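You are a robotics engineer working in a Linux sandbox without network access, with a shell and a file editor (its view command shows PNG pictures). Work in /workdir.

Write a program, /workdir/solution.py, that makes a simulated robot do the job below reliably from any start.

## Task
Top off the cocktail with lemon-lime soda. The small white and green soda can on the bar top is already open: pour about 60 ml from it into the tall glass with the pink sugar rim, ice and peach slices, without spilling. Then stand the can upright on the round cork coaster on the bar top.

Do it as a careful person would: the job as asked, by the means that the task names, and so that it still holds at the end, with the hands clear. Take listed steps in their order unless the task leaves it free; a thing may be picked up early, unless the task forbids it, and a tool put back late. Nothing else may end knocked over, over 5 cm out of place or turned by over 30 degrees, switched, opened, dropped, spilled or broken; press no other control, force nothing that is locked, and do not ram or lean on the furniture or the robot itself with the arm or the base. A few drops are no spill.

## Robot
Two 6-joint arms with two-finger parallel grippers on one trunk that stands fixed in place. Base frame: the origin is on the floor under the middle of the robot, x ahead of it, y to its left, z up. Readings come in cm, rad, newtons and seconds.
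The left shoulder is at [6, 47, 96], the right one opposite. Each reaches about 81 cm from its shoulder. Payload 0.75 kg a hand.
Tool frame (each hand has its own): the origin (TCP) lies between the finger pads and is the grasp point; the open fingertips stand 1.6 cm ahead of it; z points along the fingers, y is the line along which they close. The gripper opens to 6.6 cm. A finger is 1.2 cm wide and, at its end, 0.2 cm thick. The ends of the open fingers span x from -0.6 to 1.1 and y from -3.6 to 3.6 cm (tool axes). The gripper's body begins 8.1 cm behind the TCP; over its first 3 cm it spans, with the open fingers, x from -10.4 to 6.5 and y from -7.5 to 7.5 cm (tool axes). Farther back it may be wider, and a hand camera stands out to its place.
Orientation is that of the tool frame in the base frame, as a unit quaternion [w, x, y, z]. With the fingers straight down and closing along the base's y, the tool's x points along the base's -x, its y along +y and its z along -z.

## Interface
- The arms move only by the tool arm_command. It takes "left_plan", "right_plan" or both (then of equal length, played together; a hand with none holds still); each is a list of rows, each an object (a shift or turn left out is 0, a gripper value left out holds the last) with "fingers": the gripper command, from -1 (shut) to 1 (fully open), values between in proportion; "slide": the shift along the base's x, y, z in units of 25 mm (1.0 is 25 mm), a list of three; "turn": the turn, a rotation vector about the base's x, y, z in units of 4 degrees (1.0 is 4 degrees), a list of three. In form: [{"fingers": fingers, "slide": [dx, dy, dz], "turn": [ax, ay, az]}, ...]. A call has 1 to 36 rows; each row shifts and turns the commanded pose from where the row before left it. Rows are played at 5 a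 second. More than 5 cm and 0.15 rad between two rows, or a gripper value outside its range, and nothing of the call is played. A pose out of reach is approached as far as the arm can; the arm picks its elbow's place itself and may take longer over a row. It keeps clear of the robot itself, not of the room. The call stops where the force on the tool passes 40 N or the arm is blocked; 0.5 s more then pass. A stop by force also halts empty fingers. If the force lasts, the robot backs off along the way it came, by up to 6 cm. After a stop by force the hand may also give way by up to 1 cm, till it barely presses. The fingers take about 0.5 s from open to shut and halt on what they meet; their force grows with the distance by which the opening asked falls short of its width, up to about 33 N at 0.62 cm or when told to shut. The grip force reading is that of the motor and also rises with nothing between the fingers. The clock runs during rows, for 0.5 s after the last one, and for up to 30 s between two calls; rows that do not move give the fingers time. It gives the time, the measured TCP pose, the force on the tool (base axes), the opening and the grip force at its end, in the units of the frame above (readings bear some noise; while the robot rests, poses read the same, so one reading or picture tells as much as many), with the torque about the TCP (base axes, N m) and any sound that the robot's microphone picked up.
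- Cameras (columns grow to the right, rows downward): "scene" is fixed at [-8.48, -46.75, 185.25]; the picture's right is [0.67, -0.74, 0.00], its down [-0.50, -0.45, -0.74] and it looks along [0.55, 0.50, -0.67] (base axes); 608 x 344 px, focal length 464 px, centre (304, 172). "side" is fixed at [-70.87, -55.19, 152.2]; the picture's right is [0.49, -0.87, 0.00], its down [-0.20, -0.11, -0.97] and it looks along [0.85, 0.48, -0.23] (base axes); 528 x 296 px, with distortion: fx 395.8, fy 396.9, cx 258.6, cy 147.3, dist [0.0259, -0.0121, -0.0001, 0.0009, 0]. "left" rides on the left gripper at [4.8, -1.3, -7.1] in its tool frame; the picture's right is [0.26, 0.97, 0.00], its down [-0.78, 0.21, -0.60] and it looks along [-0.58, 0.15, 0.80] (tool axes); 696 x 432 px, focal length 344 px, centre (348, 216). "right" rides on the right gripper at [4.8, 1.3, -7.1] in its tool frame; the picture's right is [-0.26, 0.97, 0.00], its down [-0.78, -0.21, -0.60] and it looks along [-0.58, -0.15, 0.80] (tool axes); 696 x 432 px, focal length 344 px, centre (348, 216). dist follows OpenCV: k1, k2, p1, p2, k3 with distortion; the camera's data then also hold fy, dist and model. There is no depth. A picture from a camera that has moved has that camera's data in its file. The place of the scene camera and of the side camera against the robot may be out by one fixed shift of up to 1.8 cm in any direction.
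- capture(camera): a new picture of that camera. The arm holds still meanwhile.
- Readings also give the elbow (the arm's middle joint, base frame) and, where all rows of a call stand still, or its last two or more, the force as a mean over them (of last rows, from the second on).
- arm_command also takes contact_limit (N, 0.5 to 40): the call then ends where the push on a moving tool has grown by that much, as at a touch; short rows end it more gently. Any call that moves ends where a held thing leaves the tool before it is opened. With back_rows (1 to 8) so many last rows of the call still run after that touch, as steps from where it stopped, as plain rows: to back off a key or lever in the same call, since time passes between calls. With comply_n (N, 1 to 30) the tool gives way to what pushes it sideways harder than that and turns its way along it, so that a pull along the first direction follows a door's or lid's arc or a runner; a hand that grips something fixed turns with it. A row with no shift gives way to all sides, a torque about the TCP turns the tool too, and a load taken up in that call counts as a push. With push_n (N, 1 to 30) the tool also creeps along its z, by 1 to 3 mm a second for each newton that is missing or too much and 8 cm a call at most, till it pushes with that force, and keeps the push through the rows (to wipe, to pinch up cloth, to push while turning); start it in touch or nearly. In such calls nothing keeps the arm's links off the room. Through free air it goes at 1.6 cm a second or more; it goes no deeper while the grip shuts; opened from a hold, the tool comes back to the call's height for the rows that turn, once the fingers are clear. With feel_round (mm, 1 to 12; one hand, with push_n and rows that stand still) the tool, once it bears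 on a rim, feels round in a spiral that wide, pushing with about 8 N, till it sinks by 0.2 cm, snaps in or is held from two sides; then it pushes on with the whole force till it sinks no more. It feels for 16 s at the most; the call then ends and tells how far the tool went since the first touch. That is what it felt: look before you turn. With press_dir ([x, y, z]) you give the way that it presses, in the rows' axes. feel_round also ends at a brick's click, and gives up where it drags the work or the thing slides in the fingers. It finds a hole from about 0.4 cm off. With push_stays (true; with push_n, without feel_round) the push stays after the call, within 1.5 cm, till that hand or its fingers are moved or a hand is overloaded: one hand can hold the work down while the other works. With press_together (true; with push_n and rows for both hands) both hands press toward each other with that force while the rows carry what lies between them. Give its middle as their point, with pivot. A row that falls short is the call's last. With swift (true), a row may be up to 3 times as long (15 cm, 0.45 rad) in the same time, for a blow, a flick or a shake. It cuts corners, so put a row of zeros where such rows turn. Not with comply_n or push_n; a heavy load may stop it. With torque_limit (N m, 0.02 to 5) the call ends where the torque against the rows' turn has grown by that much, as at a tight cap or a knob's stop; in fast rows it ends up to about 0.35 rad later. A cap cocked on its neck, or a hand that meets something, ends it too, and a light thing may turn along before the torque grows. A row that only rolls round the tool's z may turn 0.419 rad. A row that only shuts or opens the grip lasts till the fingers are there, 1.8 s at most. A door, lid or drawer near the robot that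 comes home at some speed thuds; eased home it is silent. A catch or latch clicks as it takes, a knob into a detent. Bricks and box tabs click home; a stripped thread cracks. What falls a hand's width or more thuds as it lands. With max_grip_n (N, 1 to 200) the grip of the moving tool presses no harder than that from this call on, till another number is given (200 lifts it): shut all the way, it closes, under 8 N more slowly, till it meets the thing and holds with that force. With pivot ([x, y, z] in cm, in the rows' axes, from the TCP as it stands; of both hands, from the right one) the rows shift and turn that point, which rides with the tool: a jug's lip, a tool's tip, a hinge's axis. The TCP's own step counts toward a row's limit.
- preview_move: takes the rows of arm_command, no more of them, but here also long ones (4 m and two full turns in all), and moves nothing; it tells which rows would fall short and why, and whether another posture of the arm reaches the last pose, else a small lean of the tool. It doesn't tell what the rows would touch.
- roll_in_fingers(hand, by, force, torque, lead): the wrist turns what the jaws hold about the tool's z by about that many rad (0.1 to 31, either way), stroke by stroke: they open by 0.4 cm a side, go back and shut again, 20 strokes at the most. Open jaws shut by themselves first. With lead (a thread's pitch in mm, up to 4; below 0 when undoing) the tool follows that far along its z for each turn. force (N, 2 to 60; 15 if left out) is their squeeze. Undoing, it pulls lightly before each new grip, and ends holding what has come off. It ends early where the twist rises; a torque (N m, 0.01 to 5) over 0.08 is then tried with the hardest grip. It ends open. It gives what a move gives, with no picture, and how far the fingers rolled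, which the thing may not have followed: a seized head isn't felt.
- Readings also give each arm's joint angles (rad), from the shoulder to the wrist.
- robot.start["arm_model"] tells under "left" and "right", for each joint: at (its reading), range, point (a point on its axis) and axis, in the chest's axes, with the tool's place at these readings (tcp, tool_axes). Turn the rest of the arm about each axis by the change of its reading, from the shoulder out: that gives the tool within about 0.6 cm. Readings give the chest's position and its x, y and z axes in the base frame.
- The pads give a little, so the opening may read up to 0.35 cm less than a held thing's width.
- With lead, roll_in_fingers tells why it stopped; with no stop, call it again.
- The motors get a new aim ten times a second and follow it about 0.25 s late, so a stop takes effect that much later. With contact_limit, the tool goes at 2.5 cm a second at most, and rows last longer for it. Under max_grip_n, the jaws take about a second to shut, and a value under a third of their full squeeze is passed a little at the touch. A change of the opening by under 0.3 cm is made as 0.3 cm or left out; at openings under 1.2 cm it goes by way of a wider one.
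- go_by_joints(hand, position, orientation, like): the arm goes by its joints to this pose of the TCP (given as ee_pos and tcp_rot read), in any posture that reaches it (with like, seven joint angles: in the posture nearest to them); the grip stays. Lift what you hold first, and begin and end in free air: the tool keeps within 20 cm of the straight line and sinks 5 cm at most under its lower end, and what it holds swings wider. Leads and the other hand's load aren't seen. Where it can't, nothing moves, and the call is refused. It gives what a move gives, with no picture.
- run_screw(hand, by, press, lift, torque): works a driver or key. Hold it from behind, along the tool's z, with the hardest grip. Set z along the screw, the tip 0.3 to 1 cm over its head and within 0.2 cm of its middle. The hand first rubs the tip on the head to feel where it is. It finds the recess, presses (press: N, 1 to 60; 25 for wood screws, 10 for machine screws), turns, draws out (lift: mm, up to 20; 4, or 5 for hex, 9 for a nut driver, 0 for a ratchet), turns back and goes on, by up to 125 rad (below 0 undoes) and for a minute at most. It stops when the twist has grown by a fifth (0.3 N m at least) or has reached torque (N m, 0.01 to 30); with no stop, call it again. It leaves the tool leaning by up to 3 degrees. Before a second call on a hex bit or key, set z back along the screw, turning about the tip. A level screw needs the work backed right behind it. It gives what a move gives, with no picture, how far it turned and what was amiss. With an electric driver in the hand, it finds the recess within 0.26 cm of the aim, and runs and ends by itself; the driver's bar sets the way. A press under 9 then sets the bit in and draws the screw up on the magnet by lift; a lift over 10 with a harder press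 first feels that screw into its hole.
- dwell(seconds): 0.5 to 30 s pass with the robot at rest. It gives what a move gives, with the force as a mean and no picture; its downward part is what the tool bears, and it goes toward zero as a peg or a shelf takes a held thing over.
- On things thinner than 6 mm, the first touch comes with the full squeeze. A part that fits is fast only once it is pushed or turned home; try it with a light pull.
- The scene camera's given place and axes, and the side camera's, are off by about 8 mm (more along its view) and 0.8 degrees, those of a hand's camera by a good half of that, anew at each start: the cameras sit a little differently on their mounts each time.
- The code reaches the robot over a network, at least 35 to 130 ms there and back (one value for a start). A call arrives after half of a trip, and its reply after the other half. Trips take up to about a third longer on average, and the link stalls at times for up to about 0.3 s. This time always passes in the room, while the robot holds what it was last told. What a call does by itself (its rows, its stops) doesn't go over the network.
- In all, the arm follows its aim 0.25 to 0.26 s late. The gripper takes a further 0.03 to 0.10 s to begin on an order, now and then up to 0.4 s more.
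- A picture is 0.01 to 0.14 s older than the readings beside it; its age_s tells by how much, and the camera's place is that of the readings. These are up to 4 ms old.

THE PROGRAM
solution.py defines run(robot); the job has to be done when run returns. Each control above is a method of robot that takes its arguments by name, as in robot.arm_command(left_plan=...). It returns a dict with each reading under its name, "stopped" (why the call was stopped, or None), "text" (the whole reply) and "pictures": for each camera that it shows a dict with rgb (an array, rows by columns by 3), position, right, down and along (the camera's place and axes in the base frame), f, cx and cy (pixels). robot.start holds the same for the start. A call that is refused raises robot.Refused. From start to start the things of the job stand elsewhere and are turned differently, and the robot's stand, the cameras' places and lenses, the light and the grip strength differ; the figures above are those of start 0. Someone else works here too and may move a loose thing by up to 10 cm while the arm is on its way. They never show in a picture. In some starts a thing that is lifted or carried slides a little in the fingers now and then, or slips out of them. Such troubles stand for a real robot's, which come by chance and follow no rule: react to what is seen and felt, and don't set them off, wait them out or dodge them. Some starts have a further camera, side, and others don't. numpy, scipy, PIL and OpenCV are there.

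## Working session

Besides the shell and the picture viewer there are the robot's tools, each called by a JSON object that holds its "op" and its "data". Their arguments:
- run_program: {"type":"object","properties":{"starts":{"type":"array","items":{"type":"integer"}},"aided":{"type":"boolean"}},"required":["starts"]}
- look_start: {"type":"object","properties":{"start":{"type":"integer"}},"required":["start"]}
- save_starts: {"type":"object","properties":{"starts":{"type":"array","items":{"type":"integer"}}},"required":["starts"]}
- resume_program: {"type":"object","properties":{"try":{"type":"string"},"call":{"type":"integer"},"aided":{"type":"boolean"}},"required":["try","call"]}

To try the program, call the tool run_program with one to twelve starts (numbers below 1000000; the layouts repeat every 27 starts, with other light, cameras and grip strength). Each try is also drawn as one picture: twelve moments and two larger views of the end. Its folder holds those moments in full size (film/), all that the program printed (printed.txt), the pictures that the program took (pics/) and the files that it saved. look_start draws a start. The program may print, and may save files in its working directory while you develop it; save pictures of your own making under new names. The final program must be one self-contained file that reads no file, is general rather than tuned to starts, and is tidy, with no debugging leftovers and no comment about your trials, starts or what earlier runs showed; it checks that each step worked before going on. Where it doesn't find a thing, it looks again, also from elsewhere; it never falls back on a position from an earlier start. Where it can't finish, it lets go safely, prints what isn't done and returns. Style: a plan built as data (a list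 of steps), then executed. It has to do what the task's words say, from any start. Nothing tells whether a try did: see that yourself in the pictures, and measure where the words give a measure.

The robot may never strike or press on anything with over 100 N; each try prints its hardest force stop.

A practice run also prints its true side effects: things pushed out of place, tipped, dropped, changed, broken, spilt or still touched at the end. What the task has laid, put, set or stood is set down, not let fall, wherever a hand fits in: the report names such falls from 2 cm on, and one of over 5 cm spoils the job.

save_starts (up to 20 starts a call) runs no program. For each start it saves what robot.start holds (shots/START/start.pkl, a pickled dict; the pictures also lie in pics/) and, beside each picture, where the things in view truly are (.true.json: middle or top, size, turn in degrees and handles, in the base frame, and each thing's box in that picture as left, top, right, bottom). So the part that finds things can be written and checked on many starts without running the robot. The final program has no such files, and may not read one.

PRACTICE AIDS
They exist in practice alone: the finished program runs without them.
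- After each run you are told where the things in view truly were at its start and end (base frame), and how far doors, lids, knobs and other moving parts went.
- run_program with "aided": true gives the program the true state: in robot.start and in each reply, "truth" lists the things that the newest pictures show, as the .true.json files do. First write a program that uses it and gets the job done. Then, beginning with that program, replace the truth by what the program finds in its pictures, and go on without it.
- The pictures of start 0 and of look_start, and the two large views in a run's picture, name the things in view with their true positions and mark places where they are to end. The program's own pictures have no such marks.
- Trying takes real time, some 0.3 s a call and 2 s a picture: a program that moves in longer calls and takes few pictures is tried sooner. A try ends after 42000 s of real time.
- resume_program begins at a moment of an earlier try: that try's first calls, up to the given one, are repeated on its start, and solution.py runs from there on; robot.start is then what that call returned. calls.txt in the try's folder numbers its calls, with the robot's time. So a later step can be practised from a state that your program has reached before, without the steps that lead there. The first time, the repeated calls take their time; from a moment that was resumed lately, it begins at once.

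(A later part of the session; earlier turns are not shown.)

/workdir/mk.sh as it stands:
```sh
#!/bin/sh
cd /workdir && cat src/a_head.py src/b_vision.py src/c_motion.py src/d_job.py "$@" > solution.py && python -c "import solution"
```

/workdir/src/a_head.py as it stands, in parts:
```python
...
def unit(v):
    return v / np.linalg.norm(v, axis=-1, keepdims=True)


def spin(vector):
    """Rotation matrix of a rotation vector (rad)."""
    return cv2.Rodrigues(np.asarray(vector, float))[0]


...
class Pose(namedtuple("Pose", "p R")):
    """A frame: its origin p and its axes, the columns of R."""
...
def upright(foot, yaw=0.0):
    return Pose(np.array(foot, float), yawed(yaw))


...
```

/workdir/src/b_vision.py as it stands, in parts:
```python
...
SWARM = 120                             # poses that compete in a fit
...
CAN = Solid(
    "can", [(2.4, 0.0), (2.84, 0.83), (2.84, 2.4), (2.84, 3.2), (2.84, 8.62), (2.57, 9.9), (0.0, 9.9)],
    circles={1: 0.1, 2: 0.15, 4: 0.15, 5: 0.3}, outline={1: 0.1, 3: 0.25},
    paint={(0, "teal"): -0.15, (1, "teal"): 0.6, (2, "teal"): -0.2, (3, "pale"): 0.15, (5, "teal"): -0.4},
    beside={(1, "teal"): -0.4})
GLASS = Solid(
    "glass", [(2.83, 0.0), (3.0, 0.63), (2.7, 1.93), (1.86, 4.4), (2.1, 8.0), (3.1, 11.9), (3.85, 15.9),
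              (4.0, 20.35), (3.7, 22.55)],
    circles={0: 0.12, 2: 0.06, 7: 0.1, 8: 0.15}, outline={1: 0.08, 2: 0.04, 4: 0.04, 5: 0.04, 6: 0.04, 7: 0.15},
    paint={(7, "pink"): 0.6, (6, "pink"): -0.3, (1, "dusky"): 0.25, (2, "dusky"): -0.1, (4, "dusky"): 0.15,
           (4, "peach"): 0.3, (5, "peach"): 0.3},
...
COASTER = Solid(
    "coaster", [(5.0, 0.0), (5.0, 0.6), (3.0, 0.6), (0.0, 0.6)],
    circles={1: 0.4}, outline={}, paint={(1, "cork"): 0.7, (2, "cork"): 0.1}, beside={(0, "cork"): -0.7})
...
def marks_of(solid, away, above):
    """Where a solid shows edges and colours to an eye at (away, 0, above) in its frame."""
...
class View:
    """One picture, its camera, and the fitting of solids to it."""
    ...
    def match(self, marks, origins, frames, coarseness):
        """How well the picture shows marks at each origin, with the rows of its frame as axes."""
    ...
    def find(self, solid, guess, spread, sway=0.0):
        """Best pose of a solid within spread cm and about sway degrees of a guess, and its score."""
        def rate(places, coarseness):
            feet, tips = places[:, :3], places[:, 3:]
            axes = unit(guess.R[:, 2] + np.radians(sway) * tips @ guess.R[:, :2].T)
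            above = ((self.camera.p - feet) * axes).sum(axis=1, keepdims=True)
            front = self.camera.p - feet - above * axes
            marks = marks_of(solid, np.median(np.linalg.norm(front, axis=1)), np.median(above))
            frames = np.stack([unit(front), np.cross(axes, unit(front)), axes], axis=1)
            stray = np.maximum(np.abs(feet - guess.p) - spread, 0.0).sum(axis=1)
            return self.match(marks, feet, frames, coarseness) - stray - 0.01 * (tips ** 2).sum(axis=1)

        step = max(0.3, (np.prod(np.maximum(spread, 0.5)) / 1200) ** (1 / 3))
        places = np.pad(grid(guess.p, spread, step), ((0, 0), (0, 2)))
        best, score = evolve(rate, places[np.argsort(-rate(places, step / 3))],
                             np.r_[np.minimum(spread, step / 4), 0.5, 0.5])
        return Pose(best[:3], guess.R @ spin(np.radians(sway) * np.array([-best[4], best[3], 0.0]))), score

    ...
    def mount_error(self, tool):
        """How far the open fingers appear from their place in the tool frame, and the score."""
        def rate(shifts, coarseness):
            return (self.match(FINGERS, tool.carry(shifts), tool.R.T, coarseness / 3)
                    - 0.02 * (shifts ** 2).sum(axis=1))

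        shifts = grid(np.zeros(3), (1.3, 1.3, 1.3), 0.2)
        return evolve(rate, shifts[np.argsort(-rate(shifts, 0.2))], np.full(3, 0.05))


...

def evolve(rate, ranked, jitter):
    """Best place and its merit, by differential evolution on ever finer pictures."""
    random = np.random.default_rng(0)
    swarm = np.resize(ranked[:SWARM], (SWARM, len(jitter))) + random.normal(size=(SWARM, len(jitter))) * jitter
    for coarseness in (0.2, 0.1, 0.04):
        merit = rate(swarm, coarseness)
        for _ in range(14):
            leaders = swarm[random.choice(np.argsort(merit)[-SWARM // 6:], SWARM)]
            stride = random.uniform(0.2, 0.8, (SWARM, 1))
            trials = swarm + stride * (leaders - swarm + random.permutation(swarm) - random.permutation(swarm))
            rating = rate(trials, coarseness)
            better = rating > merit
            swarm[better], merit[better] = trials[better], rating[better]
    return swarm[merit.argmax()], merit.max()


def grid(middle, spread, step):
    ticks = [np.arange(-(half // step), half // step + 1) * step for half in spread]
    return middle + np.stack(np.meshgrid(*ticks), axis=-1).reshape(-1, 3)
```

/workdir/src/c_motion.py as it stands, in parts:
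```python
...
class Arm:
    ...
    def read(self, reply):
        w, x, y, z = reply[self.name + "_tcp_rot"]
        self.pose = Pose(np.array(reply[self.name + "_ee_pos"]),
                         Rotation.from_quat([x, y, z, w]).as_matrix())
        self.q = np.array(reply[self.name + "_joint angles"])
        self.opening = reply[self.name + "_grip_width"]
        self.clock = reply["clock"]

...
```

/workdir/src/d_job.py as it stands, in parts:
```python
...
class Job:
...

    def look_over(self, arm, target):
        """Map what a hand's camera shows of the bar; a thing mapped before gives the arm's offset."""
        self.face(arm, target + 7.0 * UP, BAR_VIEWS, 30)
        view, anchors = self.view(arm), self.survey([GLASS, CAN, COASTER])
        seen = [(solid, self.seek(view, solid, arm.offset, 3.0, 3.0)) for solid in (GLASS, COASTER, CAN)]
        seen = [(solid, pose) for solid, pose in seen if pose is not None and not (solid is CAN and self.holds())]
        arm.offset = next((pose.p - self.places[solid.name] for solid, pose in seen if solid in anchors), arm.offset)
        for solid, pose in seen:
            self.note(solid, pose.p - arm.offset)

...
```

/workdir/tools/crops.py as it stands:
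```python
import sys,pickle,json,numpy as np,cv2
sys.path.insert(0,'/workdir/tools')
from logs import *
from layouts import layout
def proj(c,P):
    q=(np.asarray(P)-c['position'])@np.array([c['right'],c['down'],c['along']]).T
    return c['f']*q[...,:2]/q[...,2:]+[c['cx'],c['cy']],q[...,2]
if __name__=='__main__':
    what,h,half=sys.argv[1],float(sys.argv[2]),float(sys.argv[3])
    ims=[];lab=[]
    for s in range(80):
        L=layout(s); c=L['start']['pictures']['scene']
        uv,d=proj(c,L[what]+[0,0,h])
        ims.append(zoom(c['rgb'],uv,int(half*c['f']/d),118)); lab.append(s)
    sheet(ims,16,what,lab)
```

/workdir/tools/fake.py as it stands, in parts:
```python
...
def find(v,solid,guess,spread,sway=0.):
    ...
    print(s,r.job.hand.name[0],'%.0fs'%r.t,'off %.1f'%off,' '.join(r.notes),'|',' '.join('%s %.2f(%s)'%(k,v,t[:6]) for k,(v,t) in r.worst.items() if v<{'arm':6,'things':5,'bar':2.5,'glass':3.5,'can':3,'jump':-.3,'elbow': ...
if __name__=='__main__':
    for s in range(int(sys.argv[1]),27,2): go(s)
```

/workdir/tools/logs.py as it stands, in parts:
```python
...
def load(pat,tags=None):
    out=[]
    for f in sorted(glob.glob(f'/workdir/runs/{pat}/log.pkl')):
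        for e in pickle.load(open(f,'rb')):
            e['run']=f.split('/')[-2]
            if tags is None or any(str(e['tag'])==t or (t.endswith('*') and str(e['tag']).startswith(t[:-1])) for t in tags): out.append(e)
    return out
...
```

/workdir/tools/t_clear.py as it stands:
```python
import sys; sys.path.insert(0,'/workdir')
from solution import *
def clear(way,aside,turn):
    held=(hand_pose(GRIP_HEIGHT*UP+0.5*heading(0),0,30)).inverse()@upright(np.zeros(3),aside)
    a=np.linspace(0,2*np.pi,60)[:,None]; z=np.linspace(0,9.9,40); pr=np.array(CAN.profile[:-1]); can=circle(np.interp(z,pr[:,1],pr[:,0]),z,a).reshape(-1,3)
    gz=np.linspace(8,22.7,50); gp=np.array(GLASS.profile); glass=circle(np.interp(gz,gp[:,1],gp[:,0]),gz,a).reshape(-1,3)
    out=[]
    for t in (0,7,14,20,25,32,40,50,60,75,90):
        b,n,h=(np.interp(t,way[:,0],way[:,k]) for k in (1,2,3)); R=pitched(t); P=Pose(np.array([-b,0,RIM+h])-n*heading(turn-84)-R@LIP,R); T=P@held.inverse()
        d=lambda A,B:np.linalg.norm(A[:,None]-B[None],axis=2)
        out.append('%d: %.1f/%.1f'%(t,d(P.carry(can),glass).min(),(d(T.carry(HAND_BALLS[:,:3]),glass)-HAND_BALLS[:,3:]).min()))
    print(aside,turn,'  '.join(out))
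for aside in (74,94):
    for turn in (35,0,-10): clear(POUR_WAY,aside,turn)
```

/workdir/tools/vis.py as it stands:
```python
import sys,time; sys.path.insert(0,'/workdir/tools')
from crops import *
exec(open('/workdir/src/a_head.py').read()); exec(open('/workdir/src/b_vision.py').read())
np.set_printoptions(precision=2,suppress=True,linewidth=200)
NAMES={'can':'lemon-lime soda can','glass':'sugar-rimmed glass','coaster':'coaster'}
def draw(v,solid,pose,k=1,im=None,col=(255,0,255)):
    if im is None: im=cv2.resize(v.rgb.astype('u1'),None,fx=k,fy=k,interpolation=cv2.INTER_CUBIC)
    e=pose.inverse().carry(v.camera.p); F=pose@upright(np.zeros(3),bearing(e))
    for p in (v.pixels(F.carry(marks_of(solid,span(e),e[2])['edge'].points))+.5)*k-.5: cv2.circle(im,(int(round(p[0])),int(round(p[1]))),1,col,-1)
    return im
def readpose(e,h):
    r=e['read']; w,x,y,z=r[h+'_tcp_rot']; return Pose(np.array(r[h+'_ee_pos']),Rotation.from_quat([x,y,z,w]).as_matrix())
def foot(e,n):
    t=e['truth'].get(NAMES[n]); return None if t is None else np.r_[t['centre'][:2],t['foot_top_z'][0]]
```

View /workdir/view/a.png

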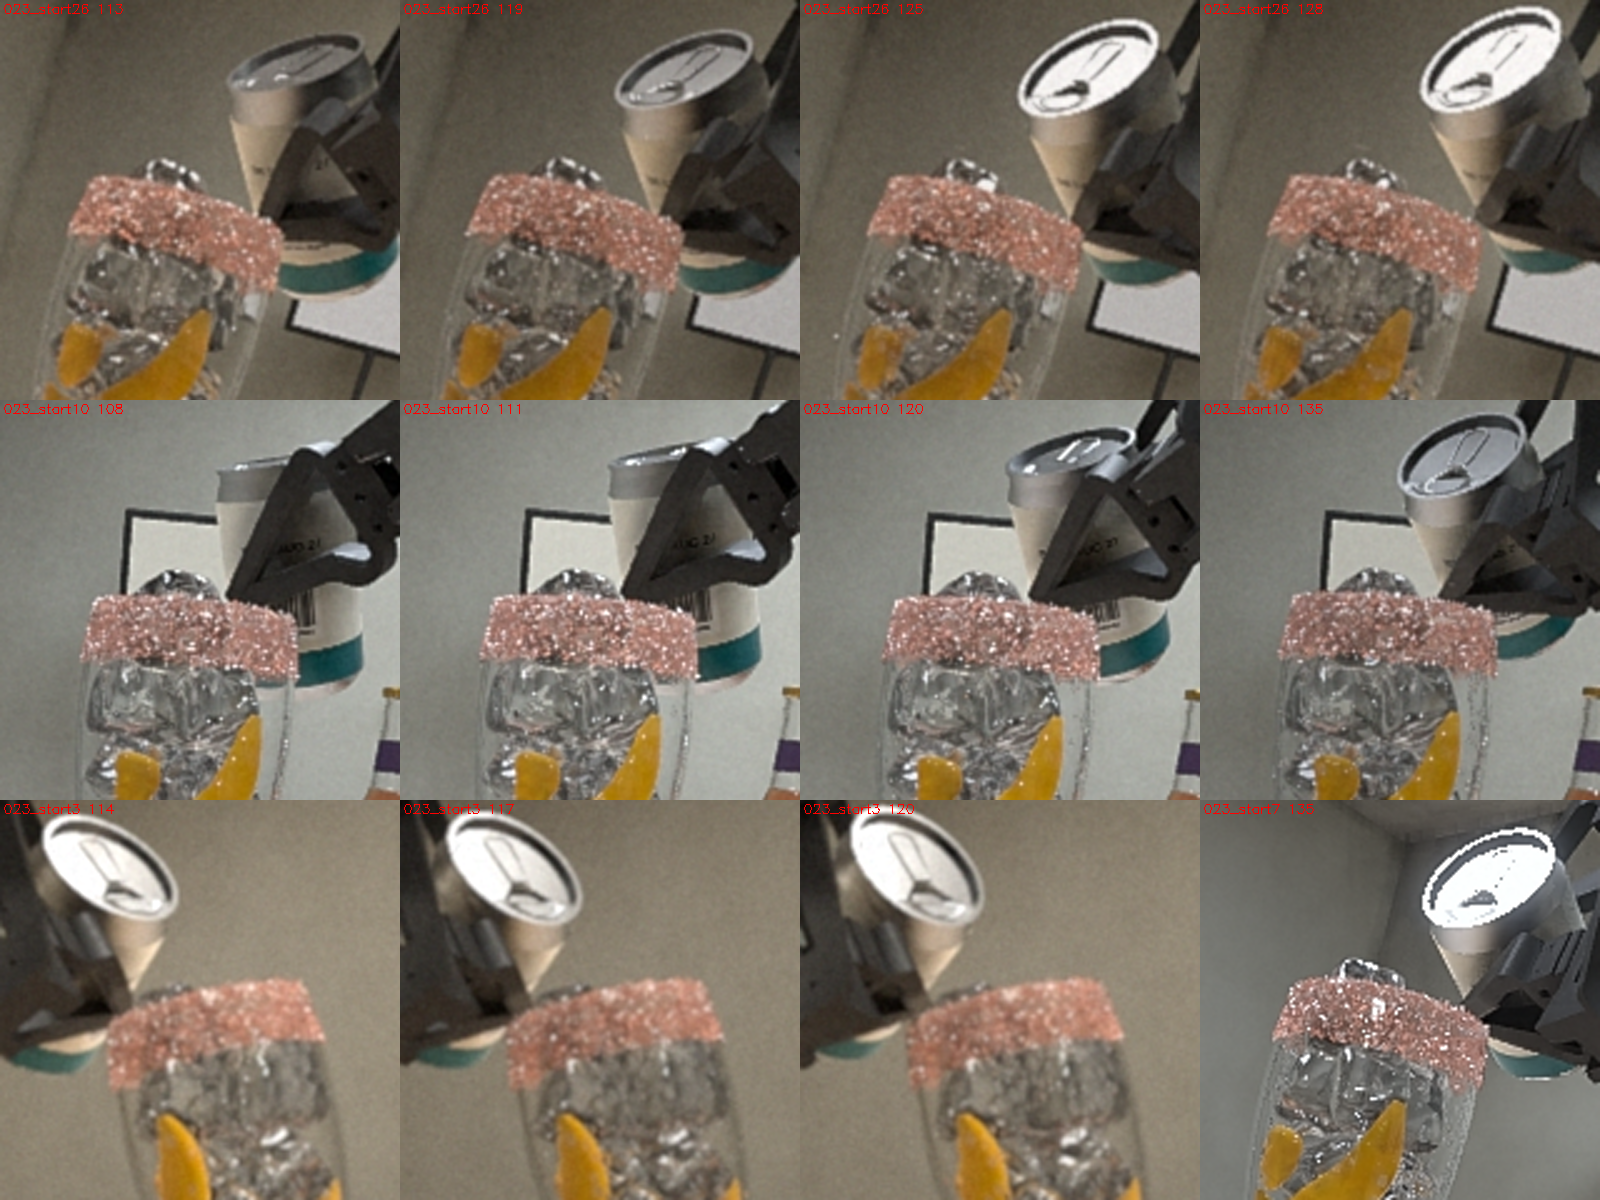

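```bash
cd /workdir/tools && cat > t_seek.py <<'E'
from vis import *
import pickle
SOL={'can':CAN,'glass':GLASS,'coaster':COASTER}
part=int(sys.argv[1]); k=0
for e in load('02[1-3]*'):
    if e['cam']=='scene': continue
    for f in e['fits']:
        name,pose,sc,guess,spread,sway,cam=f
        if spread[0]!=14 or NAMES[name] not in e['truth'] or e['tag']=='look_over': continue
        k+=1
        if k%2!=part: continue
        v=View(e['pic']); v.camera=Pose(*cam); g=Pose(*guess); t=foot(e,name); out=[]
        for sp in ((14,14,4),(6,6,4)):
            t0=time.time(); p,s=v.find(SOL[name],g,sp,sway); out.append('%.2f %s (%.1fs)'%(s,p.p-t,time.time()-t0))
        print(e['run'],e['n'],e['tag'],name,'|',' | '.join(out),flush=True)
E
(python t_seek.py 0 > /tmp/s0 & python t_seek.py 1 > /tmp/s1; wait); sort -k4,4 -k6,6n /tmp/s0 /tmp/s1 | cut -c1-150
```

```text
021_start4 81 read_lid can | 0.98 [0.59 0.42 0.55] (0.9s) | 0.55 [-0.08  1.22  1.01] (0.8s)
021_start4 12 read_lid can | 1.01 [1.07 1.07 0.83] (0.9s) | 1.01 [1.09 1.07 0.83] (0.7s)
023_start9 11 read_lid can | 1.01 [-0.86  0.17 -0.95] (1.0s) | 1.01 [-0.84  0.18 -0.97] (0.6s)
021_start3 44 read_lid can | 1.02 [-0.46  1.23 -0.35] (1.1s) | 1.03 [-0.43  1.21 -0.41] (0.8s)
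023_start3 37 read_lid can | 1.04 [-0.3   1.2  -0.45] (0.7s) | 1.05 [-0.32  1.24 -0.36] (0.7s)
023_start4 11 read_lid can | 1.06 [0.91 1.1  0.86] (1.1s) | 1.06 [0.92 1.12 0.81] (0.7s)
021_start4 34 read_lid can | 1.09 [ 1.63  1.11 -0.71] (1.0s) | 1.10 [ 1.67  1.11 -0.74] (0.8s)
021_start4 60 read_lid can | 1.09 [ 1.74  1.04 -0.79] (0.9s) | 1.14 [1.03 0.64 0.79] (0.6s)
023_start4 57 read_lid can | 1.09 [0.86 0.85 0.7 ] (0.8s) | 1.10 [0.89 0.87 0.63] (0.7s)
021_start4 84 read_lid can | 1.10 [1.16 0.19 0.72] (0.9s) | 1.14 [1.15 0.2  0.64] (0.7s)
023_start4 35 read_lid can | 1.10 [1.06 0.73 0.6 ] (0.8s) | 1.09 [1.06 0.73 0.58] (0.7s)
022_start8 11 read_lid can | 1.12 [ 0.35 -1.6   0.68] (0.8s) | 1.13 [ 0.35 -1.6   0.68] (0.8s)
023_start10 17 read_lid can | 1.12 [ 0.14  0.33 -0.23] (1.0s) | 1.12 [ 0.13  0.32 -0.22] (0.7s)
021_start7 39 read_lid can | 1.13 [-0.95 -0.25 -0.18] (0.9s) | 1.13 [-0.96 -0.23 -0.18] (0.9s)
023_start3 11 read_lid can | 1.13 [-0.42  1.69 -0.81] (0.7s) | 1.14 [-0.41  1.68 -0.82] (0.7s)
021_start3 11 read_lid can | 1.14 [-0.39  1.65 -0.94] (1.1s) | 1.14 [-0.39  1.66 -0.94] (0.7s)
023_start26 11 read_lid can | 1.14 [-1.56  1.27 -0.07] (0.9s) | 1.14 [-1.58  1.27 -0.02] (0.7s)
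023_start26 35 read_lid can | 1.14 [-2.02  1.32 -1.04] (0.9s) | 1.14 [-2.02  1.32 -1.05] (0.8s)
023_start7 39 read_lid can | 1.14 [-0.81 -0.26 -0.34] (0.9s) | 1.14 [-0.83 -0.27 -0.3 ] (0.8s)
021_start8 11 read_lid can | 1.15 [ 0.43 -1.45  0.74] (0.8s) | 1.15 [ 0.43 -1.46  0.73] (0.7s)
022_start7 36 read_lid can | 1.15 [-0.8  -0.11 -0.58] (1.1s) | 1.16 [-0.86 -0.18 -0.42] (0.8s)
022_start7 63 read_lid can | 1.15 [-0.69 -0.15 -0.45] (0.9s) | 1.16 [-0.72 -0.19 -0.41] (0.7s)
023_start7 66 read_lid can | 1.15 [-0.77 -0.18 -0.49] (1.0s) | 1.16 [-0.79 -0.2  -0.44] (0.7s)
023_start26 32 read_lid can | 1.17 [-1.28  1.65  0.38] (1.0s) | 1.17 [-1.25  1.67  0.3 ] (0.6s)
023_start10 71 read_lid can | 1.18 [-0.08  0.25  0.  ] (0.9s) | 1.17 [-0.15  0.29 -0.  ] (0.8s)
022_start7 83 read_lid can | 1.19 [-0.69 -0.18 -0.81] (0.9s) | 1.19 [-0.69 -0.18 -0.83] (0.8s)
023_start10 44 read_lid can | 1.19 [-0.28  0.27  0.12] (1.0s) | 1.19 [-0.28  0.28  0.13] (0.6s)
022_start7 11 read_lid can | 1.23 [-1.56 -1.22 -0.08] (0.8s) | 1.23 [-1.55 -1.22 -0.08] (0.6s)
023_start7 11 read_lid can | 1.23 [-1.56 -1.23 -0.05] (1.0s) | 1.23 [-1.57 -1.23 -0.06] (0.7s)
021_start7 11 read_lid can | 1.24 [-1.59 -1.16  0.02] (1.0s) | 1.24 [-1.59 -1.18  0.04] (0.7s)
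022_start7 411 stand_on_coaster coaster | 0.51 [-0.23  0.64  0.57] (0.5s) | 0.51 [-0.22  0.64  0.56] (0.4s)
022_start7 461 stand_on_coaster coaster | 0.51 [-0.1   0.62  0.5 ] (0.5s) | 0.51 [-0.13  0.65  0.53] (0.5s)
022_start7 465 stand_on_coaster coaster | 0.51 [-0.37  0.99  0.75] (0.4s) | 0.51 [-0.4   1.02  0.78] (0.4s)
022_start7 435 stand_on_coaster coaster | 0.52 [-0.66  1.29  1.03] (0.5s) | 0.52 [-0.65  1.28  1.01] (0.4s)
022_start7 469 stand_on_coaster coaster | 0.52 [ 2.46 -0.97 -1.59] (0.5s) | 0.52 [ 2.48 -0.99 -1.61] (0.3s)
022_start7 440 stand_on_coaster coaster | 0.53 [-0.58  1.25  1.  ] (0.4s) | 0.53 [-0.6   1.26  1.02] (0.3s)
022_start7 444 stand_on_coaster coaster | 0.53 [0.29 0.31 0.28] (0.5s) | 0.52 [-0.11  0.73  0.61] (0.3s)
022_start7 414 stand_on_coaster coaster | 0.54 [0.02 0.14 0.32] (0.4s) | 0.52 [-0.28  0.51  0.6 ] (0.3s)
022_start7 418 stand_on_coaster coaster | 0.54 [0.12 0.2  0.36] (0.4s) | 0.51 [0.01 0.42 0.3 ] (0.3s)
022_start7 474 stand_on_coaster coaster | 0.56 [ 0.15  0.61 -0.12] (0.4s) | 0.56 [ 0.19  0.56 -0.17] (0.3s)
022_start7 423 stand_on_coaster coaster | 0.57 [ 0.16  0.52 -0.27] (0.6s) | 0.57 [ 0.15  0.53 -0.27] (0.3s)
022_start7 449 stand_on_coaster coaster | 0.57 [ 0.18  0.65 -0.05] (0.5s) | 0.57 [ 0.19  0.63 -0.06] (0.4s)
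022_start7 377 stand_on_coaster coaster | 0.59 [0.09 0.01 0.33] (0.5s) | 0.59 [0.08 0.03 0.34] (0.3s)
022_start7 387 stand_on_coaster coaster | 0.59 [0.08 0.11 0.22] (0.5s) | 0.59 [0.07 0.11 0.22] (0.3s)
022_start7 390 stand_on_coaster coaster | 0.59 [0.28 0.01 0.02] (0.5s) | 0.59 [ 0.29 -0.03  0.  ] (0.4s)
022_start7 381 stand_on_coaster coaster | 0.61 [0.08 0.05 0.28] (0.5s) | 0.61 [0.11 0.03 0.26] (0.3s)
022_start7 394 stand_on_coaster coaster | 0.62 [0.16 0.16 0.24] (0.5s) | 0.62 [0.17 0.15 0.23] (0.4s)
023_start9 87 stand_on_coaster coaster | 0.92 [-1.21  1.19  0.01] (0.4s) | 0.92 [-1.14  1.1  -0.08] (0.3s)
022_start8 93 stand_on_coaster coaster | 0.93 [ 0.31 -0.51  0.11] (0.4s) | 0.93 [ 0.31 -0.51  0.11] (0.5s)
023_start26 135 stand_on_coaster coaster | 0.93 [ 0.64  1.29 -1.24] (0.5s) | 0.93 [ 0.62  1.32 -1.21] (0.4s)
023_start3 127 stand_on_coaster coaster | 0.93 [0.25 0.78 1.23] (0.5s) | 0.93 [0.25 0.77 1.23] (0.5s)
022_start7 359 stand_on_coaster coaster | 0.95 [0.02 0.17 0.34] (0.5s) | 0.95 [0.02 0.17 0.33] (0.3s)
023_start10 148 stand_on_coaster coaster | 0.95 [-0.7  -1.59  1.13] (0.5s) | 0.95 [-0.71 -1.59  1.13] (0.4s)
023_start4 127 stand_on_coaster coaster | 0.95 [ 0.15 -0.13  1.56] (0.4s) | 0.95 [ 0.14 -0.11  1.58] (0.2s)
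023_start7 145 stand_on_coaster coaster | 0.95 [0.08 0.05 0.34] (0.4s) | 0.95 [0.09 0.04 0.33] (0.4s)
023_start26 60 line_up glass | 0.91 [ 8.08 -6.33  1.11] (1.3s) | 0.91 [ 8.13 -6.26  1.12] (1.1s)
023_start26 57 line_up glass | 0.92 [ 7.33 -6.86  0.81] (1.2s) | 1.26 [ 0.16  0.65 -0.49] (1.2s)
022_start7 102 line_up glass | 1.17 [-0.29 -1.16  1.61] (1.3s) | 1.17 [-0.29 -1.16  1.61] (1.1s)
021_start8 77 line_up glass | 1.18 [0.05 0.36 1.81] (1.3s) | 1.18 [0.05 0.36 1.81] (1.3s)
023_start26 70 line_up glass | 1.18 [ 0.74  0.03 -0.47] (0.9s) | 1.20 [ 0.43  0.35 -0.51] (1.0s)
021_start8 89 line_up glass | 1.19 [0.05 0.36 1.79] (1.1s) | 1.19 [0.04 0.35 1.79] (1.0s)
022_start8 28 line_up glass | 1.19 [-0.07  0.55  1.99] (1.4s) | 1.19 [-0.07  0.55  1.99] (1.2s)
021_start8 69 line_up glass | 1.20 [-0.26  0.19  1.65] (1.2s) | 1.20 [-0.26  0.19  1.65] (1.1s)
021_start8 93 line_up glass | 1.20 [0.12 0.36 1.79] (1.2s) | 1.20 [0.13 0.37 1.8 ] (1.1s)
023_start7 84 line_up glass | 1.20 [ 0.44 -0.2  -0.97] (1.1s) | 1.20 [ 0.44 -0.18 -0.97] (1.0s)
021_start7 57 line_up glass | 1.21 [-0.17 -0.77  1.31] (1.0s) | 1.21 [-0.17 -0.77  1.31] (0.9s)
021_start7 109 line_up glass | 1.22 [-0.32 -1.    1.6 ] (1.4s) | 1.22 [-0.33 -1.    1.6 ] (1.0s)
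021_start8 29 line_up glass | 1.22 [-0.22  0.05  1.36] (1.3s) | 1.22 [-0.25  0.04  1.37] (1.1s)
021_start8 81 line_up glass | 1.22 [0.02 0.31 1.78] (1.2s) | 1.22 [0.01 0.31 1.78] (1.0s)
021_start7 61 line_up glass | 1.23 [-0.34 -0.55  1.46] (1.4s) | 1.23 [-0.34 -0.54  1.46] (1.1s)
021_start7 97 line_up glass | 1.23 [-0.42 -0.96  1.6 ] (1.2s) | 1.23 [-0.41 -0.97  1.6 ] (1.1s)
021_start8 41 line_up glass | 1.23 [ 0.18 -0.05  1.47] (1.2s) | 1.23 [ 0.19 -0.04  1.47] (1.0s)
021_start8 65 line_up glass | 1.23 [ 0.29 -0.02  1.53] (1.4s) | 1.23 [ 0.28 -0.02  1.53] (1.0s)
022_start8 34 line_up glass | 1.23 [-0.12 -0.05  1.47] (1.3s) | 1.23 [-0.11 -0.05  1.47] (1.2s)
021_start7 69 line_up glass | 1.24 [-0.1  -0.72  1.38] (1.0s) | 1.24 [-0.11 -0.71  1.38] (1.2s)
021_start8 33 line_up glass | 1.24 [0.13 0.08 1.48] (1.2s) | 1.24 [0.15 0.08 1.48] (1.1s)
023_start3 59 line_up glass | 1.24 [0.12 0.71 1.54] (1.3s) | 1.24 [0.12 0.71 1.54] (1.1s)
021_start7 105 line_up glass | 1.25 [-0.36 -0.93  1.64] (1.2s) | 1.25 [-0.35 -0.95  1.64] (1.1s)
021_start7 81 line_up glass | 1.25 [-0.31 -1.05  1.62] (1.3s) | 1.25 [-0.31 -1.05  1.61] (1.0s)
021_start7 93 line_up glass | 1.25 [-0.41 -0.97  1.66] (1.2s) | 1.25 [-0.41 -0.98  1.66] (1.0s)
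021_start8 45 line_up glass | 1.25 [ 0.17 -0.05  1.45] (1.3s) | 1.25 [ 0.17 -0.05  1.45] (1.0s)
021_start8 53 line_up glass | 1.25 [-0.12 -0.1   1.42] (1.2s) | 1.25 [-0.13 -0.09  1.42] (1.2s)
022_start7 109 line_up glass | 1.25 [ 0.   -0.64  0.95] (1.2s) | 1.25 [ 0.   -0.64  0.95] (1.1s)
022_start7 191 line_up glass | 1.25 [-0.52 -1.48  2.09] (1.1s) | 1.25 [-0.49 -1.5   2.08] (1.0s)
023_start3 54 line_up glass | 1.25 [0.8  0.41 0.81] (1.3s) | 1.25 [0.79 0.4  0.81] (1.0s)
023_start9 34 line_up glass | 1.25 [-0.73  0.71 -0.02] (0.9s) | 1.25 [-0.71  0.69 -0.02] (0.9s)
021_start3 61 line_up glass | 1.26 [-0.13  1.03  1.54] (1.3s) | 1.26 [-0.15  1.02  1.55] (1.2s)
021_start3 89 line_up glass | 1.26 [-0.17  1.03  1.57] (1.2s) | 1.26 [-0.17  1.03  1.57] (1.1s)
021_start3 97 line_up glass | 1.26 [-0.16  1.03  1.57] (1.2s) | 1.26 [-0.15  1.03  1.57] (1.1s)
021_start7 117 line_up glass | 1.26 [-0.34 -0.94  1.61] (1.2s) | 1.26 [-0.36 -0.94  1.61] (1.1s)
021_start7 121 line_up glass | 1.26 [-0.3  -0.98  1.63] (1.2s) | 1.26 [-0.3  -0.99  1.62] (1.0s)
021_start7 73 line_up glass | 1.26 [-0.29 -1.01  1.56] (1.1s) | 1.26 [-0.28 -1.02  1.56] (1.0s)
021_start7 85 line_up glass | 1.26 [-0.32 -0.98  1.61] (1.4s) | 1.26 [-0.33 -0.97  1.61] (1.1s)
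022_start7 270 line_up glass | 1.26 [-0.44 -1.39  1.97] (1.1s) | 1.26 [-0.44 -1.39  1.97] (1.1s)
023_start10 95 line_up glass | 1.26 [-0.55 -1.16  1.04] (1.2s) | 1.26 [-0.55 -1.16  1.04] (1.0s)
023_start26 51 line_up glass | 1.26 [-1.53  0.27 -2.72] (1.2s) | 1.26 [-1.53  0.25 -2.73] (1.1s)
023_start26 76 line_up glass | 1.26 [1.01 0.53 1.21] (1.3s) | 1.26 [1.02 0.52 1.21] (1.0s)
023_start4 75 line_up glass | 1.26 [0.91 0.23 1.72] (1.4s) | 1.26 [0.92 0.22 1.72] (1.1s)
023_start7 89 line_up glass | 1.26 [-0.05 -0.46  0.12] (1.2s) | 1.26 [-0.03 -0.48  0.13] (1.1s)
023_start9 29 line_up glass | 1.26 [-1.51  0.38 -0.74] (1.2s) | 1.26 [-1.51  0.38 -0.74] (1.1s)
021_start3 73 line_up glass | 1.27 [-0.16  1.08  1.55] (1.3s) | 1.27 [-0.15  1.08  1.55] (1.1s)
021_start3 77 line_up glass | 1.27 [-0.18  1.04  1.55] (1.2s) | 1.27 [-0.17  1.05  1.56] (1.2s)
021_start4 127 line_up glass | 1.27 [-0.84  0.1   1.59] (1.2s) | 1.27 [-0.79  0.05  1.56] (1.0s)
021_start8 57 line_up glass | 1.27 [-0.19 -0.11  1.43] (1.3s) | 1.27 [-0.2  -0.11  1.43] (1.0s)
022_start7 276 line_up glass | 1.27 [-0.04 -0.68  1.28] (1.3s) | 1.27 [-0.05 -0.66  1.28] (1.0s)
021_start3 109 line_up glass | 1.28 [-0.16  1.04  1.57] (1.2s) | 1.28 [-0.17  1.03  1.57] (0.9s)
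021_start3 125 line_up glass | 1.28 [-0.16  1.06  1.58] (1.0s) | 1.28 [-0.17  1.05  1.58] (1.1s)
021_start3 65 line_up glass | 1.28 [-0.15  1.02  1.57] (1.3s) | 1.28 [-0.14  1.03  1.57] (1.1s)
021_start3 85 line_up glass | 1.28 [-0.17  1.03  1.56] (1.3s) | 1.28 [-0.16  1.03  1.56] (0.9s)
021_start4 118 line_up glass | 1.28 [-0.5  -0.27  1.37] (1.2s) | 1.28 [-0.54 -0.23  1.37] (1.1s)
021_start4 143 line_up glass | 1.28 [-0.6  -0.17  1.43] (1.3s) | 1.28 [-0.61 -0.17  1.43] (1.2s)
021_start3 101 line_up glass | 1.29 [-0.19  1.02  1.57] (1.2s) | 1.29 [-0.2   1.01  1.57] (1.1s)
021_start3 113 line_up glass | 1.29 [-0.23  1.01  1.58] (1.2s) | 1.29 [-0.22  1.02  1.58] (1.2s)
021_start4 131 line_up glass | 1.29 [-0.57 -0.18  1.46] (1.2s) | 1.29 [-0.56 -0.18  1.46] (0.9s)
021_start4 151 line_up glass | 1.29 [-0.72 -0.04  1.48] (1.3s) | 1.29 [-0.69 -0.06  1.47] (1.1s)
022_start7 197 line_up glass | 1.29 [-0.26 -0.93  1.68] (1.3s) | 1.29 [-0.26 -0.92  1.67] (1.1s)
021_start3 121 line_up glass | 1.30 [-0.22  1.04  1.53] (1.2s) | 1.30 [-0.23  1.04  1.53] (1.1s)
021_start4 106 line_up glass | 1.30 [-0.59 -0.17  1.47] (1.3s) | 1.30 [-0.83  0.05  1.6 ] (1.1s)
021_start4 114 line_up glass | 1.30 [-0.92  0.16  1.61] (1.2s) | 1.30 [-0.92  0.17  1.62] (1.0s)
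021_start4 155 line_up glass | 1.30 [-0.82  0.07  1.5 ] (1.2s) | 1.30 [-0.82  0.07  1.5 ] (1.1s)
023_start10 89 line_up glass | 1.30 [ 0.95 -0.39  2.57] (1.2s) | 1.30 [ 0.95 -0.39  2.57] (1.1s)
021_start4 139 line_up glass | 1.31 [-0.83  0.12  1.51] (1.2s) | 1.31 [-0.85  0.13  1.51] (0.9s)
021_start4 102 line_up glass | 1.32 [-0.94  0.16  1.63] (1.2s) | 1.32 [-0.94  0.15  1.63] (1.0s)
023_start4 80 line_up glass | 1.33 [0.16 0.33 1.72] (1.2s) | 1.33 [0.16 0.33 1.72] (1.1s)
```

```bash
cd /workdir/tools && cat > t_stress.py <<'E'
from vis import *
SOL={'can':CAN,'glass':GLASS,'coaster':COASTER}
def find2(self, solid, guess, spread, sway=0.0, mode=1):
    middle = solid.profile[-1][1] / 2
    def rate(places, coarseness):
        tips = places[:, 3:]
        axes = unit(guess.R[:, 2] + np.radians(sway) * tips @ guess.R[:, :2].T)
        feet = places[:, :3] + middle * (guess.R[:, 2] - axes)
        above = ((self.camera.p - feet) * axes).sum(axis=1, keepdims=True)
        front = self.camera.p - feet - above * axes
        marks = marks_of(solid, np.median(np.linalg.norm(front, axis=1)), np.median(above))
        frames = np.stack([unit(front), np.cross(axes, unit(front)), axes], axis=1)
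        stray = np.maximum(np.abs(places[:, :3] - guess.p) - spread, 0.0).sum(axis=1)
        return self.match(marks, feet, frames, coarseness) - stray - 0.01 * (tips ** 2).sum(axis=1)
    step = max(0.3, (np.prod(np.maximum(spread, 0.5)) / 1200) ** (1 / 3))
    places = np.pad(grid(guess.p, spread, step), ((0, 0), (0, 2)))
    rnd=np.random.default_rng(0); jit=np.r_[np.minimum(spread, step / 4), 0.5, 0.5]
    if mode==2: places[:,3:]=rnd.normal(size=(len(places),2))
    ranked=places[np.argsort(-rate(places, step / 3))]
    if mode==3:
        places=np.repeat(ranked[:300],12,0); places+=rnd.normal(size=places.shape)*2*jit
        ranked=places[np.argsort(-rate(places, step / 4))]; jit=jit/2
    best, score = evolve(rate, ranked, jit)
    R=guess.R @ spin(np.radians(sway) * np.array([-best[4], best[3], 0.0]))
    return Pose(best[:3]+middle*(guess.R[:,2]-R[:,2]), R), score
if __name__=='__main__':
  part=int(sys.argv[1]); rnd=np.random.default_rng(part); seen={}; res=[]
  for e in load('023*'):
    if e['cam']=='scene': continue
    for f in e['fits']:
        name,pose,sc,guess,spread,sway,cam=f
        if spread[0]!=14 or sc<0.9 or name!=('glass','can')[part] or e['tag']=='look_over': continue
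        v=View(e['pic']); cam=Pose(*cam); pose=Pose(*pose)
        for k in range(4):
            a=rnd.uniform(0,6.28); want=spin(np.radians(8)*np.array([np.cos(a),np.sin(a),0]))[:,2]
            ax=np.cross(pose.R[:,2],want); T=upright(pose.p)@Pose(np.zeros(3),spin(ax))@upright(-pose.p); v.camera=T@cam
            g=upright(pose.p+rnd.uniform(-1,1,3)*(9,9,3))
            r=[v.find(SOL[name],g,(14,14,4),4)[1]]+[find2(v,SOL[name],g,(14,14,4),4,m)[1] for m in (1,2,3)]
            res.append(r); print(e['run'],e['n'],name,np.array(r),flush=True)
  res=np.array(res); print('fails',(res<res.max(1,keepdims=True)-.08).sum(0),len(res),res.mean(0))
E
(python t_stress.py 0 > /tmp/s0 & python t_stress.py 1 > /tmp/s1; wait); tail -1 /tmp/s0 /tmp/s1 2>/dev/null || (tail -n1 /tmp/s0; tail -n1 /tmp/s1); awk '{print}' /tmp/s0 | head -60
```

```text
fails [9 9 4 1] 60 [1.16 1.16 1.19 1.21]
fails [20 17  7  0] 60 [1.03 1.04 1.07 1.09]
023_start10 89 glass [1.27 1.27 1.27 1.27]
023_start10 89 glass [0.98 0.98 1.27 1.27]
023_start10 89 glass [1.27 1.27 1.27 1.27]
023_start10 89 glass [1.27 1.27 1.27 1.27]
023_start10 95 glass [0.9  0.9  1.23 1.24]
023_start10 95 glass [1.24 1.24 1.24 1.24]
023_start10 95 glass [1.25 1.25 1.25 1.25]
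023_start10 95 glass [1.25 1.25 1.25 1.25]
023_start26 51 glass [1.26 1.26 1.26 1.26]
023_start26 51 glass [1.28 1.28 1.28 1.28]
023_start26 51 glass [1.28 1.28 1.28 1.28]
023_start26 51 glass [1.27 1.27 1.27 1.27]
023_start26 57 glass [0.98 0.98 1.17 1.17]
023_start26 57 glass [0.88 0.88 0.88 0.9 ]
023_start26 57 glass [1.29 1.29 1.29 1.29]
023_start26 57 glass [1.21 1.08 0.97 1.08]
023_start26 60 glass [1.01 0.94 0.92 1.01]
023_start26 60 glass [1.1  1.12 0.98 1.12]
023_start26 60 glass [0.97 0.97 0.97 0.97]
023_start26 60 glass [0.94 0.93 0.94 0.93]
023_start26 70 glass [1.21 0.91 1.21 1.21]
023_start26 70 glass [1.2 1.2 1.2 1.2]
023_start26 70 glass [1.19 1.19 1.19 1.19]
023_start26 70 glass [1.19 1.19 1.19 1.19]
023_start26 76 glass [1.26 1.25 1.26 1.26]
023_start26 76 glass [1.24 1.24 1.24 1.24]
023_start26 76 glass [1.26 1.26 1.26 1.26]
023_start26 76 glass [0.95 1.25 1.25 1.25]
023_start3 54 glass [1.22 1.22 1.22 1.22]
023_start3 54 glass [1.22 1.22 1.22 1.22]
023_start3 54 glass [1.23 1.23 1.23 1.23]
023_start3 54 glass [1.22 1.22 1.22 1.22]
023_start3 59 glass [1.2  1.21 1.21 1.21]
023_start3 59 glass [1.21 1.21 1.21 1.21]
023_start3 59 glass [1.21 1.21 1.21 1.21]
023_start3 59 glass [1.21 1.21 1.21 1.21]
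023_start4 75 glass [1.03 0.94 1.22 1.23]
023_start4 75 glass [1.23 1.23 1.23 1.23]
023_start4 75 glass [1.23 1.23 1.23 1.23]
023_start4 75 glass [1.23 1.23 1.23 1.23]
023_start4 80 glass [1.29 1.24 1.29 1.29]
023_start4 80 glass [1.23 1.29 1.29 1.29]
023_start4 80 glass [0.97 0.97 1.29 1.29]
023_start4 80 glass [1.29 1.29 1.29 1.29]
023_start7 84 glass [1.16 1.16 1.16 1.16]
023_start7 84 glass [0.95 0.95 0.95 0.95]
023_start7 84 glass [0.89 1.14 0.89 1.16]
023_start7 84 glass [1.17 1.17 1.17 1.17]
023_start7 89 glass [1.22 1.22 1.22 1.22]
023_start7 89 glass [1.22 1.22 1.22 1.22]
023_start7 89 glass [1.22 1.22 1.22 1.22]
023_start7 89 glass [1.22 1.22 1.22 1.22]
023_start9 29 glass [1.23 1.23 1.23 1.23]
023_start9 29 glass [1.23 0.96 1.23 1.23]
023_start9 29 glass [1.23 1.23 1.23 1.23]
023_start9 29 glass [0.94 0.94 1.23 1.23]
023_start9 34 glass [0.85 1.21 1.22 1.22]
023_start9 34 glass [1.22 1.22 1.22 1.22]
023_start9 34 glass [1.22 1.22 1.22 1.22]
023_start9 34 glass [1.22 1.22 1.2  1.22]
```

```bash
cd /workdir/tools && python - <<'E'
s=open('t_stress.py').read()
s=s.replace("middle = solid.profile[-1][1] / 2","middle = solid.profile[-1][1] / 2 * (mode!=4)")
s=s.replace("if mode==3:","if mode in (3,4):")
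s=s.replace("    best, score = evolve","""    if mode==5:
        for keep,wide,co in ((600,2.5,3),(150,1.5,4)):
            places=np.resize(ranked[:keep],(3600,5))+rnd.normal(size=(3600,5))*wide*jit
            ranked=places[np.argsort(-rate(places, step / co))]
        jit=jit/2
    if mode==6:
        places=np.resize(ranked[:600],(7200,5))+rnd.normal(size=(7200,5))*2.4*jit
        ranked=places[np.argsort(-rate(places, step / 5))]; jit=jit/2
    best, score = evolve""")
s=s.replace("r=[v.find(SOL[name],g,(14,14,4),4)[1]]+[find2(v,SOL[name],g,(14,14,4),4,m)[1] for m in (1,2,3)]","r=[find2(v,SOL[name],pose,(1,1,1),4,1)[1]*0+v.find(SOL[name],Pose(pose.p,T.R@pose.R),(1,1,1),1)[1]-.04]+[find2(v,SOL[name],g,(14,14,4),4,m)[1] for m in (3,4,5,6)]")
s=s.replace("find2(v,SOL[name],pose,(1,1,1),4,1)[1]*0+","")
open('t_stress.py','w').write(s)
E
(timeout 560 python t_stress.py 0 > /tmp/s0 & timeout 560 python t_stress.py 1 > /tmp/s1; wait); tail -n1 /tmp/s0; tail -n1 /tmp/s1; grep " 0\.[0-9]" /tmp/s0 | head -30
```

```text
fails [7 3 2 1 3] 60 [1.18 1.21 1.21 1.21 1.21]
fails [0 0 0 0 0] 60 [1.09 1.09 1.09 1.09 1.09]
023_start26 57 glass [0.88 0.9  0.89 1.2  0.95]
023_start26 60 glass [0.87 0.97 0.97 0.97 0.97]
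023_start26 60 glass [0.87 0.93 0.94 0.9  0.9 ]
023_start7 84 glass [1.16 0.95 0.95 1.15 0.95]
```

```bash
cd /workdir && python - <<'E'
p='src/b_vision.py'; s=open(p).read()
old=s[s.index("def evolve(rate, ranked, jitter):"):s.index("    for coarseness in (0.2, 0.1, 0.04):")]
new='''def evolve(rate, places, jitter, coarseness):
    """Best place and its merit: the places are scattered and sifted, then bred on ever finer pictures."""
    random = np.random.default_rng(0)
    for kept, count, scatter in ((600, 3600, 2.5), (150, 3600, 1.5), (SWARM, SWARM, 0.5)):
        ranked = places[np.argsort(-rate(places, coarseness))]
        places = np.resize(ranked[:kept], (count, len(jitter)))
        places += scatter * jitter * random.normal(size=places.shape)
    swarm = places
'''
s=s.replace(old,new)
s=s.replace("""        best, score = evolve(rate, places[np.argsort(-rate(places, step / 3))],
                             np.r_[np.minimum(spread, step / 4), 0.5, 0.5])
""","""        best, score = evolve(rate, places, np.r_[np.minimum(spread, step / 4), 0.5, 0.5], step / 3)
""")
s=s.replace("""        shifts = grid(np.zeros(3), (1.3, 1.3, 1.3), 0.2)
        return evolve(rate, shifts[np.argsort(-rate(shifts, 0.2))], np.full(3, 0.05))
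""","""        return evolve(rate, grid(np.zeros(3), (1.3, 1.3, 1.3), 0.2), np.full(3, 0.05), 0.2)
""")
open(p,'w').write(s)
s=open('tools/t_stress.py').read()
s=s.replace("[find2(v,SOL[name],g,(14,14,4),4,m)[1] for m in (3,4,5,6)]","[v.find(SOL[name],g,(14,14,4),4)[1]]")
open('tools/t_stress.py','w').write(s)
E
cd tools; time (timeout 560 python t_stress.py 0 > /tmp/s0 & timeout 560 python t_stress.py 1 > /tmp/s1; wait); tail -n1 /tmp/s0; tail -n1 /tmp/s1; grep " 0\.[0-9]" /tmp/s0 | head -30
```

```text
fails [7 0] 60 [1.18 1.22]
fails [0 0] 60 [1.09 1.09]
023_start26 60 glass [0.87 0.97]
023_start26 60 glass [0.87 0.93]
real	2m7.099s
user	3m37.680s
sys	0m14.811s
```

```bash
cd /workdir && ./mk.sh && cat >> tools/t_clear.py <<'E'
print()
NEW=np.array([(0, 6.0, 6.0, 9.0), (7, 4.4, 2.5, 9.8), (14, 2.9, 0, 9.9), (22, 2.6, 0, 8.6), (32, 2.4, 0, 7.0), (40, 2.4, 0, 6.2),(50, 2.4, 0, 5.4), (60, 2.4, 0, 4.8), (75, 2.2, 0, 4.4), (90, 2.0, 0, 4.2)])
for aside in (74,94):
    for turn in (35,0,-10): clear(NEW,aside,turn)
E
python tools/t_clear.py; grep -h "scene glass\|scene coaster" runs/023*/dev.txt | awk '{gsub(/[\[\]]/," "); d=sqrt($6*$6+$7*$7); if ($4<0.75) print $3,$4,d}' | sort -k1,1 -k2,2n | head -70
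```

```text
74 35 0: 8.2/7.2  7: 6.7/5.3  14: 5.1/3.6  20: 3.4/1.9  25: 2.1/1.2  32: 2.2/1.2  40: 2.6/1.1  50: 2.9/1.3  60: 3.1/1.5  75: 3.4/1.9  90: 3.8/1.8
74 0 0: 5.5/5.0  7: 4.6/3.5  14: 3.7/2.4  20: 2.7/1.4  25: 2.1/1.2  32: 2.2/1.2  40: 2.6/1.1  50: 2.9/1.3  60: 3.1/1.5  75: 3.4/1.9  90: 3.8/1.8
74 -10 0: 4.6/4.3  7: 3.8/2.9  14: 3.2/1.9  20: 2.5/1.2  25: 2.1/1.2  32: 2.2/1.2  40: 2.6/1.1  50: 2.9/1.3  60: 3.1/1.5  75: 3.4/1.9  90: 3.8/1.8
94 35 0: 8.2/7.0  7: 6.7/5.2  14: 5.1/3.4  20: 3.4/1.9  25: 2.1/1.5  32: 2.2/1.5  40: 2.6/1.1  50: 2.9/0.5  60: 3.1/0.2  75: 3.4/0.2  90: 3.8/0.5
94 0 0: 5.5/4.4  7: 4.6/3.1  14: 3.7/2.2  20: 2.7/1.6  25: 2.1/1.5  32: 2.2/1.5  40: 2.6/1.1  50: 2.9/0.5  60: 3.1/0.2  75: 3.4/0.2  90: 3.8/0.5
94 -10 0: 4.6/3.6  7: 3.8/2.4  14: 3.2/1.8  20: 2.5/1.4  25: 2.1/1.5  32: 2.2/1.5  40: 2.6/1.1  50: 2.9/0.5  60: 3.1/0.2  75: 3.4/0.2  90: 3.8/0.5

74 35 0: 6.7/6.5  7: 3.4/4.3  14: 1.4/3.9  20: 1.7/3.0  25: 2.0/2.2  32: 2.2/1.3  40: 2.6/1.1  50: 2.9/1.3  60: 3.1/1.5  75: 3.4/1.9  90: 3.8/1.8
74 0 0: 4.4/5.0  7: 2.2/3.9  14: 1.4/3.9  20: 1.7/3.0  25: 2.0/2.2  32: 2.2/1.3  40: 2.6/1.1  50: 2.9/1.3  60: 3.1/1.5  75: 3.4/1.9  90: 3.8/1.8
74 -10 0: 3.5/4.5  7: 1.8/3.9  14: 1.4/3.9  20: 1.7/3.0  25: 2.0/2.2  32: 2.2/1.3  40: 2.6/1.1  50: 2.9/1.3  60: 3.1/1.5  75: 3.4/1.9  90: 3.8/1.8
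94 35 0: 6.7/6.3  7: 3.4/4.3  14: 1.4/4.0  20: 1.7/3.1  25: 2.0/2.4  32: 2.2/1.6  40: 2.6/1.1  50: 2.9/0.5  60: 3.1/0.2  75: 3.4/0.2  90: 3.8/0.5
94 0 0: 4.4/4.6  7: 2.2/3.9  14: 1.4/4.0  20: 1.7/3.1  25: 2.0/2.4  32: 2.2/1.6  40: 2.6/1.1  50: 2.9/0.5  60: 3.1/0.2  75: 3.4/0.2  90: 3.8/0.5
94 -10 0: 3.5/4.1  7: 1.8/3.9  14: 1.4/4.0  20: 1.7/3.1  25: 2.0/2.4  32: 2.2/1.6  40: 2.6/1.1  50: 2.9/0.5  60: 3.1/0.2  75: 3.4/0.2  90: 3.8/0.5
coaster 0.21 3.79348
coaster 0.21 6.5453
coaster 0.39 13.044
coaster 0.41 13.0452
coaster 0.62 1.00722
coaster 0.63 0.205183
glass 0.38 9.81267
glass 0.50 2.59615
glass 0.56 1.35248
glass 0.63 0.0412311
glass 0.64 3.55928
glass 0.67 0.03
glass 0.69 0.02
glass 0.70 0.0141421
glass 0.70 10.018
glass 0.72 0
glass 0.72 0.01
glass 0.73 1.81604
```

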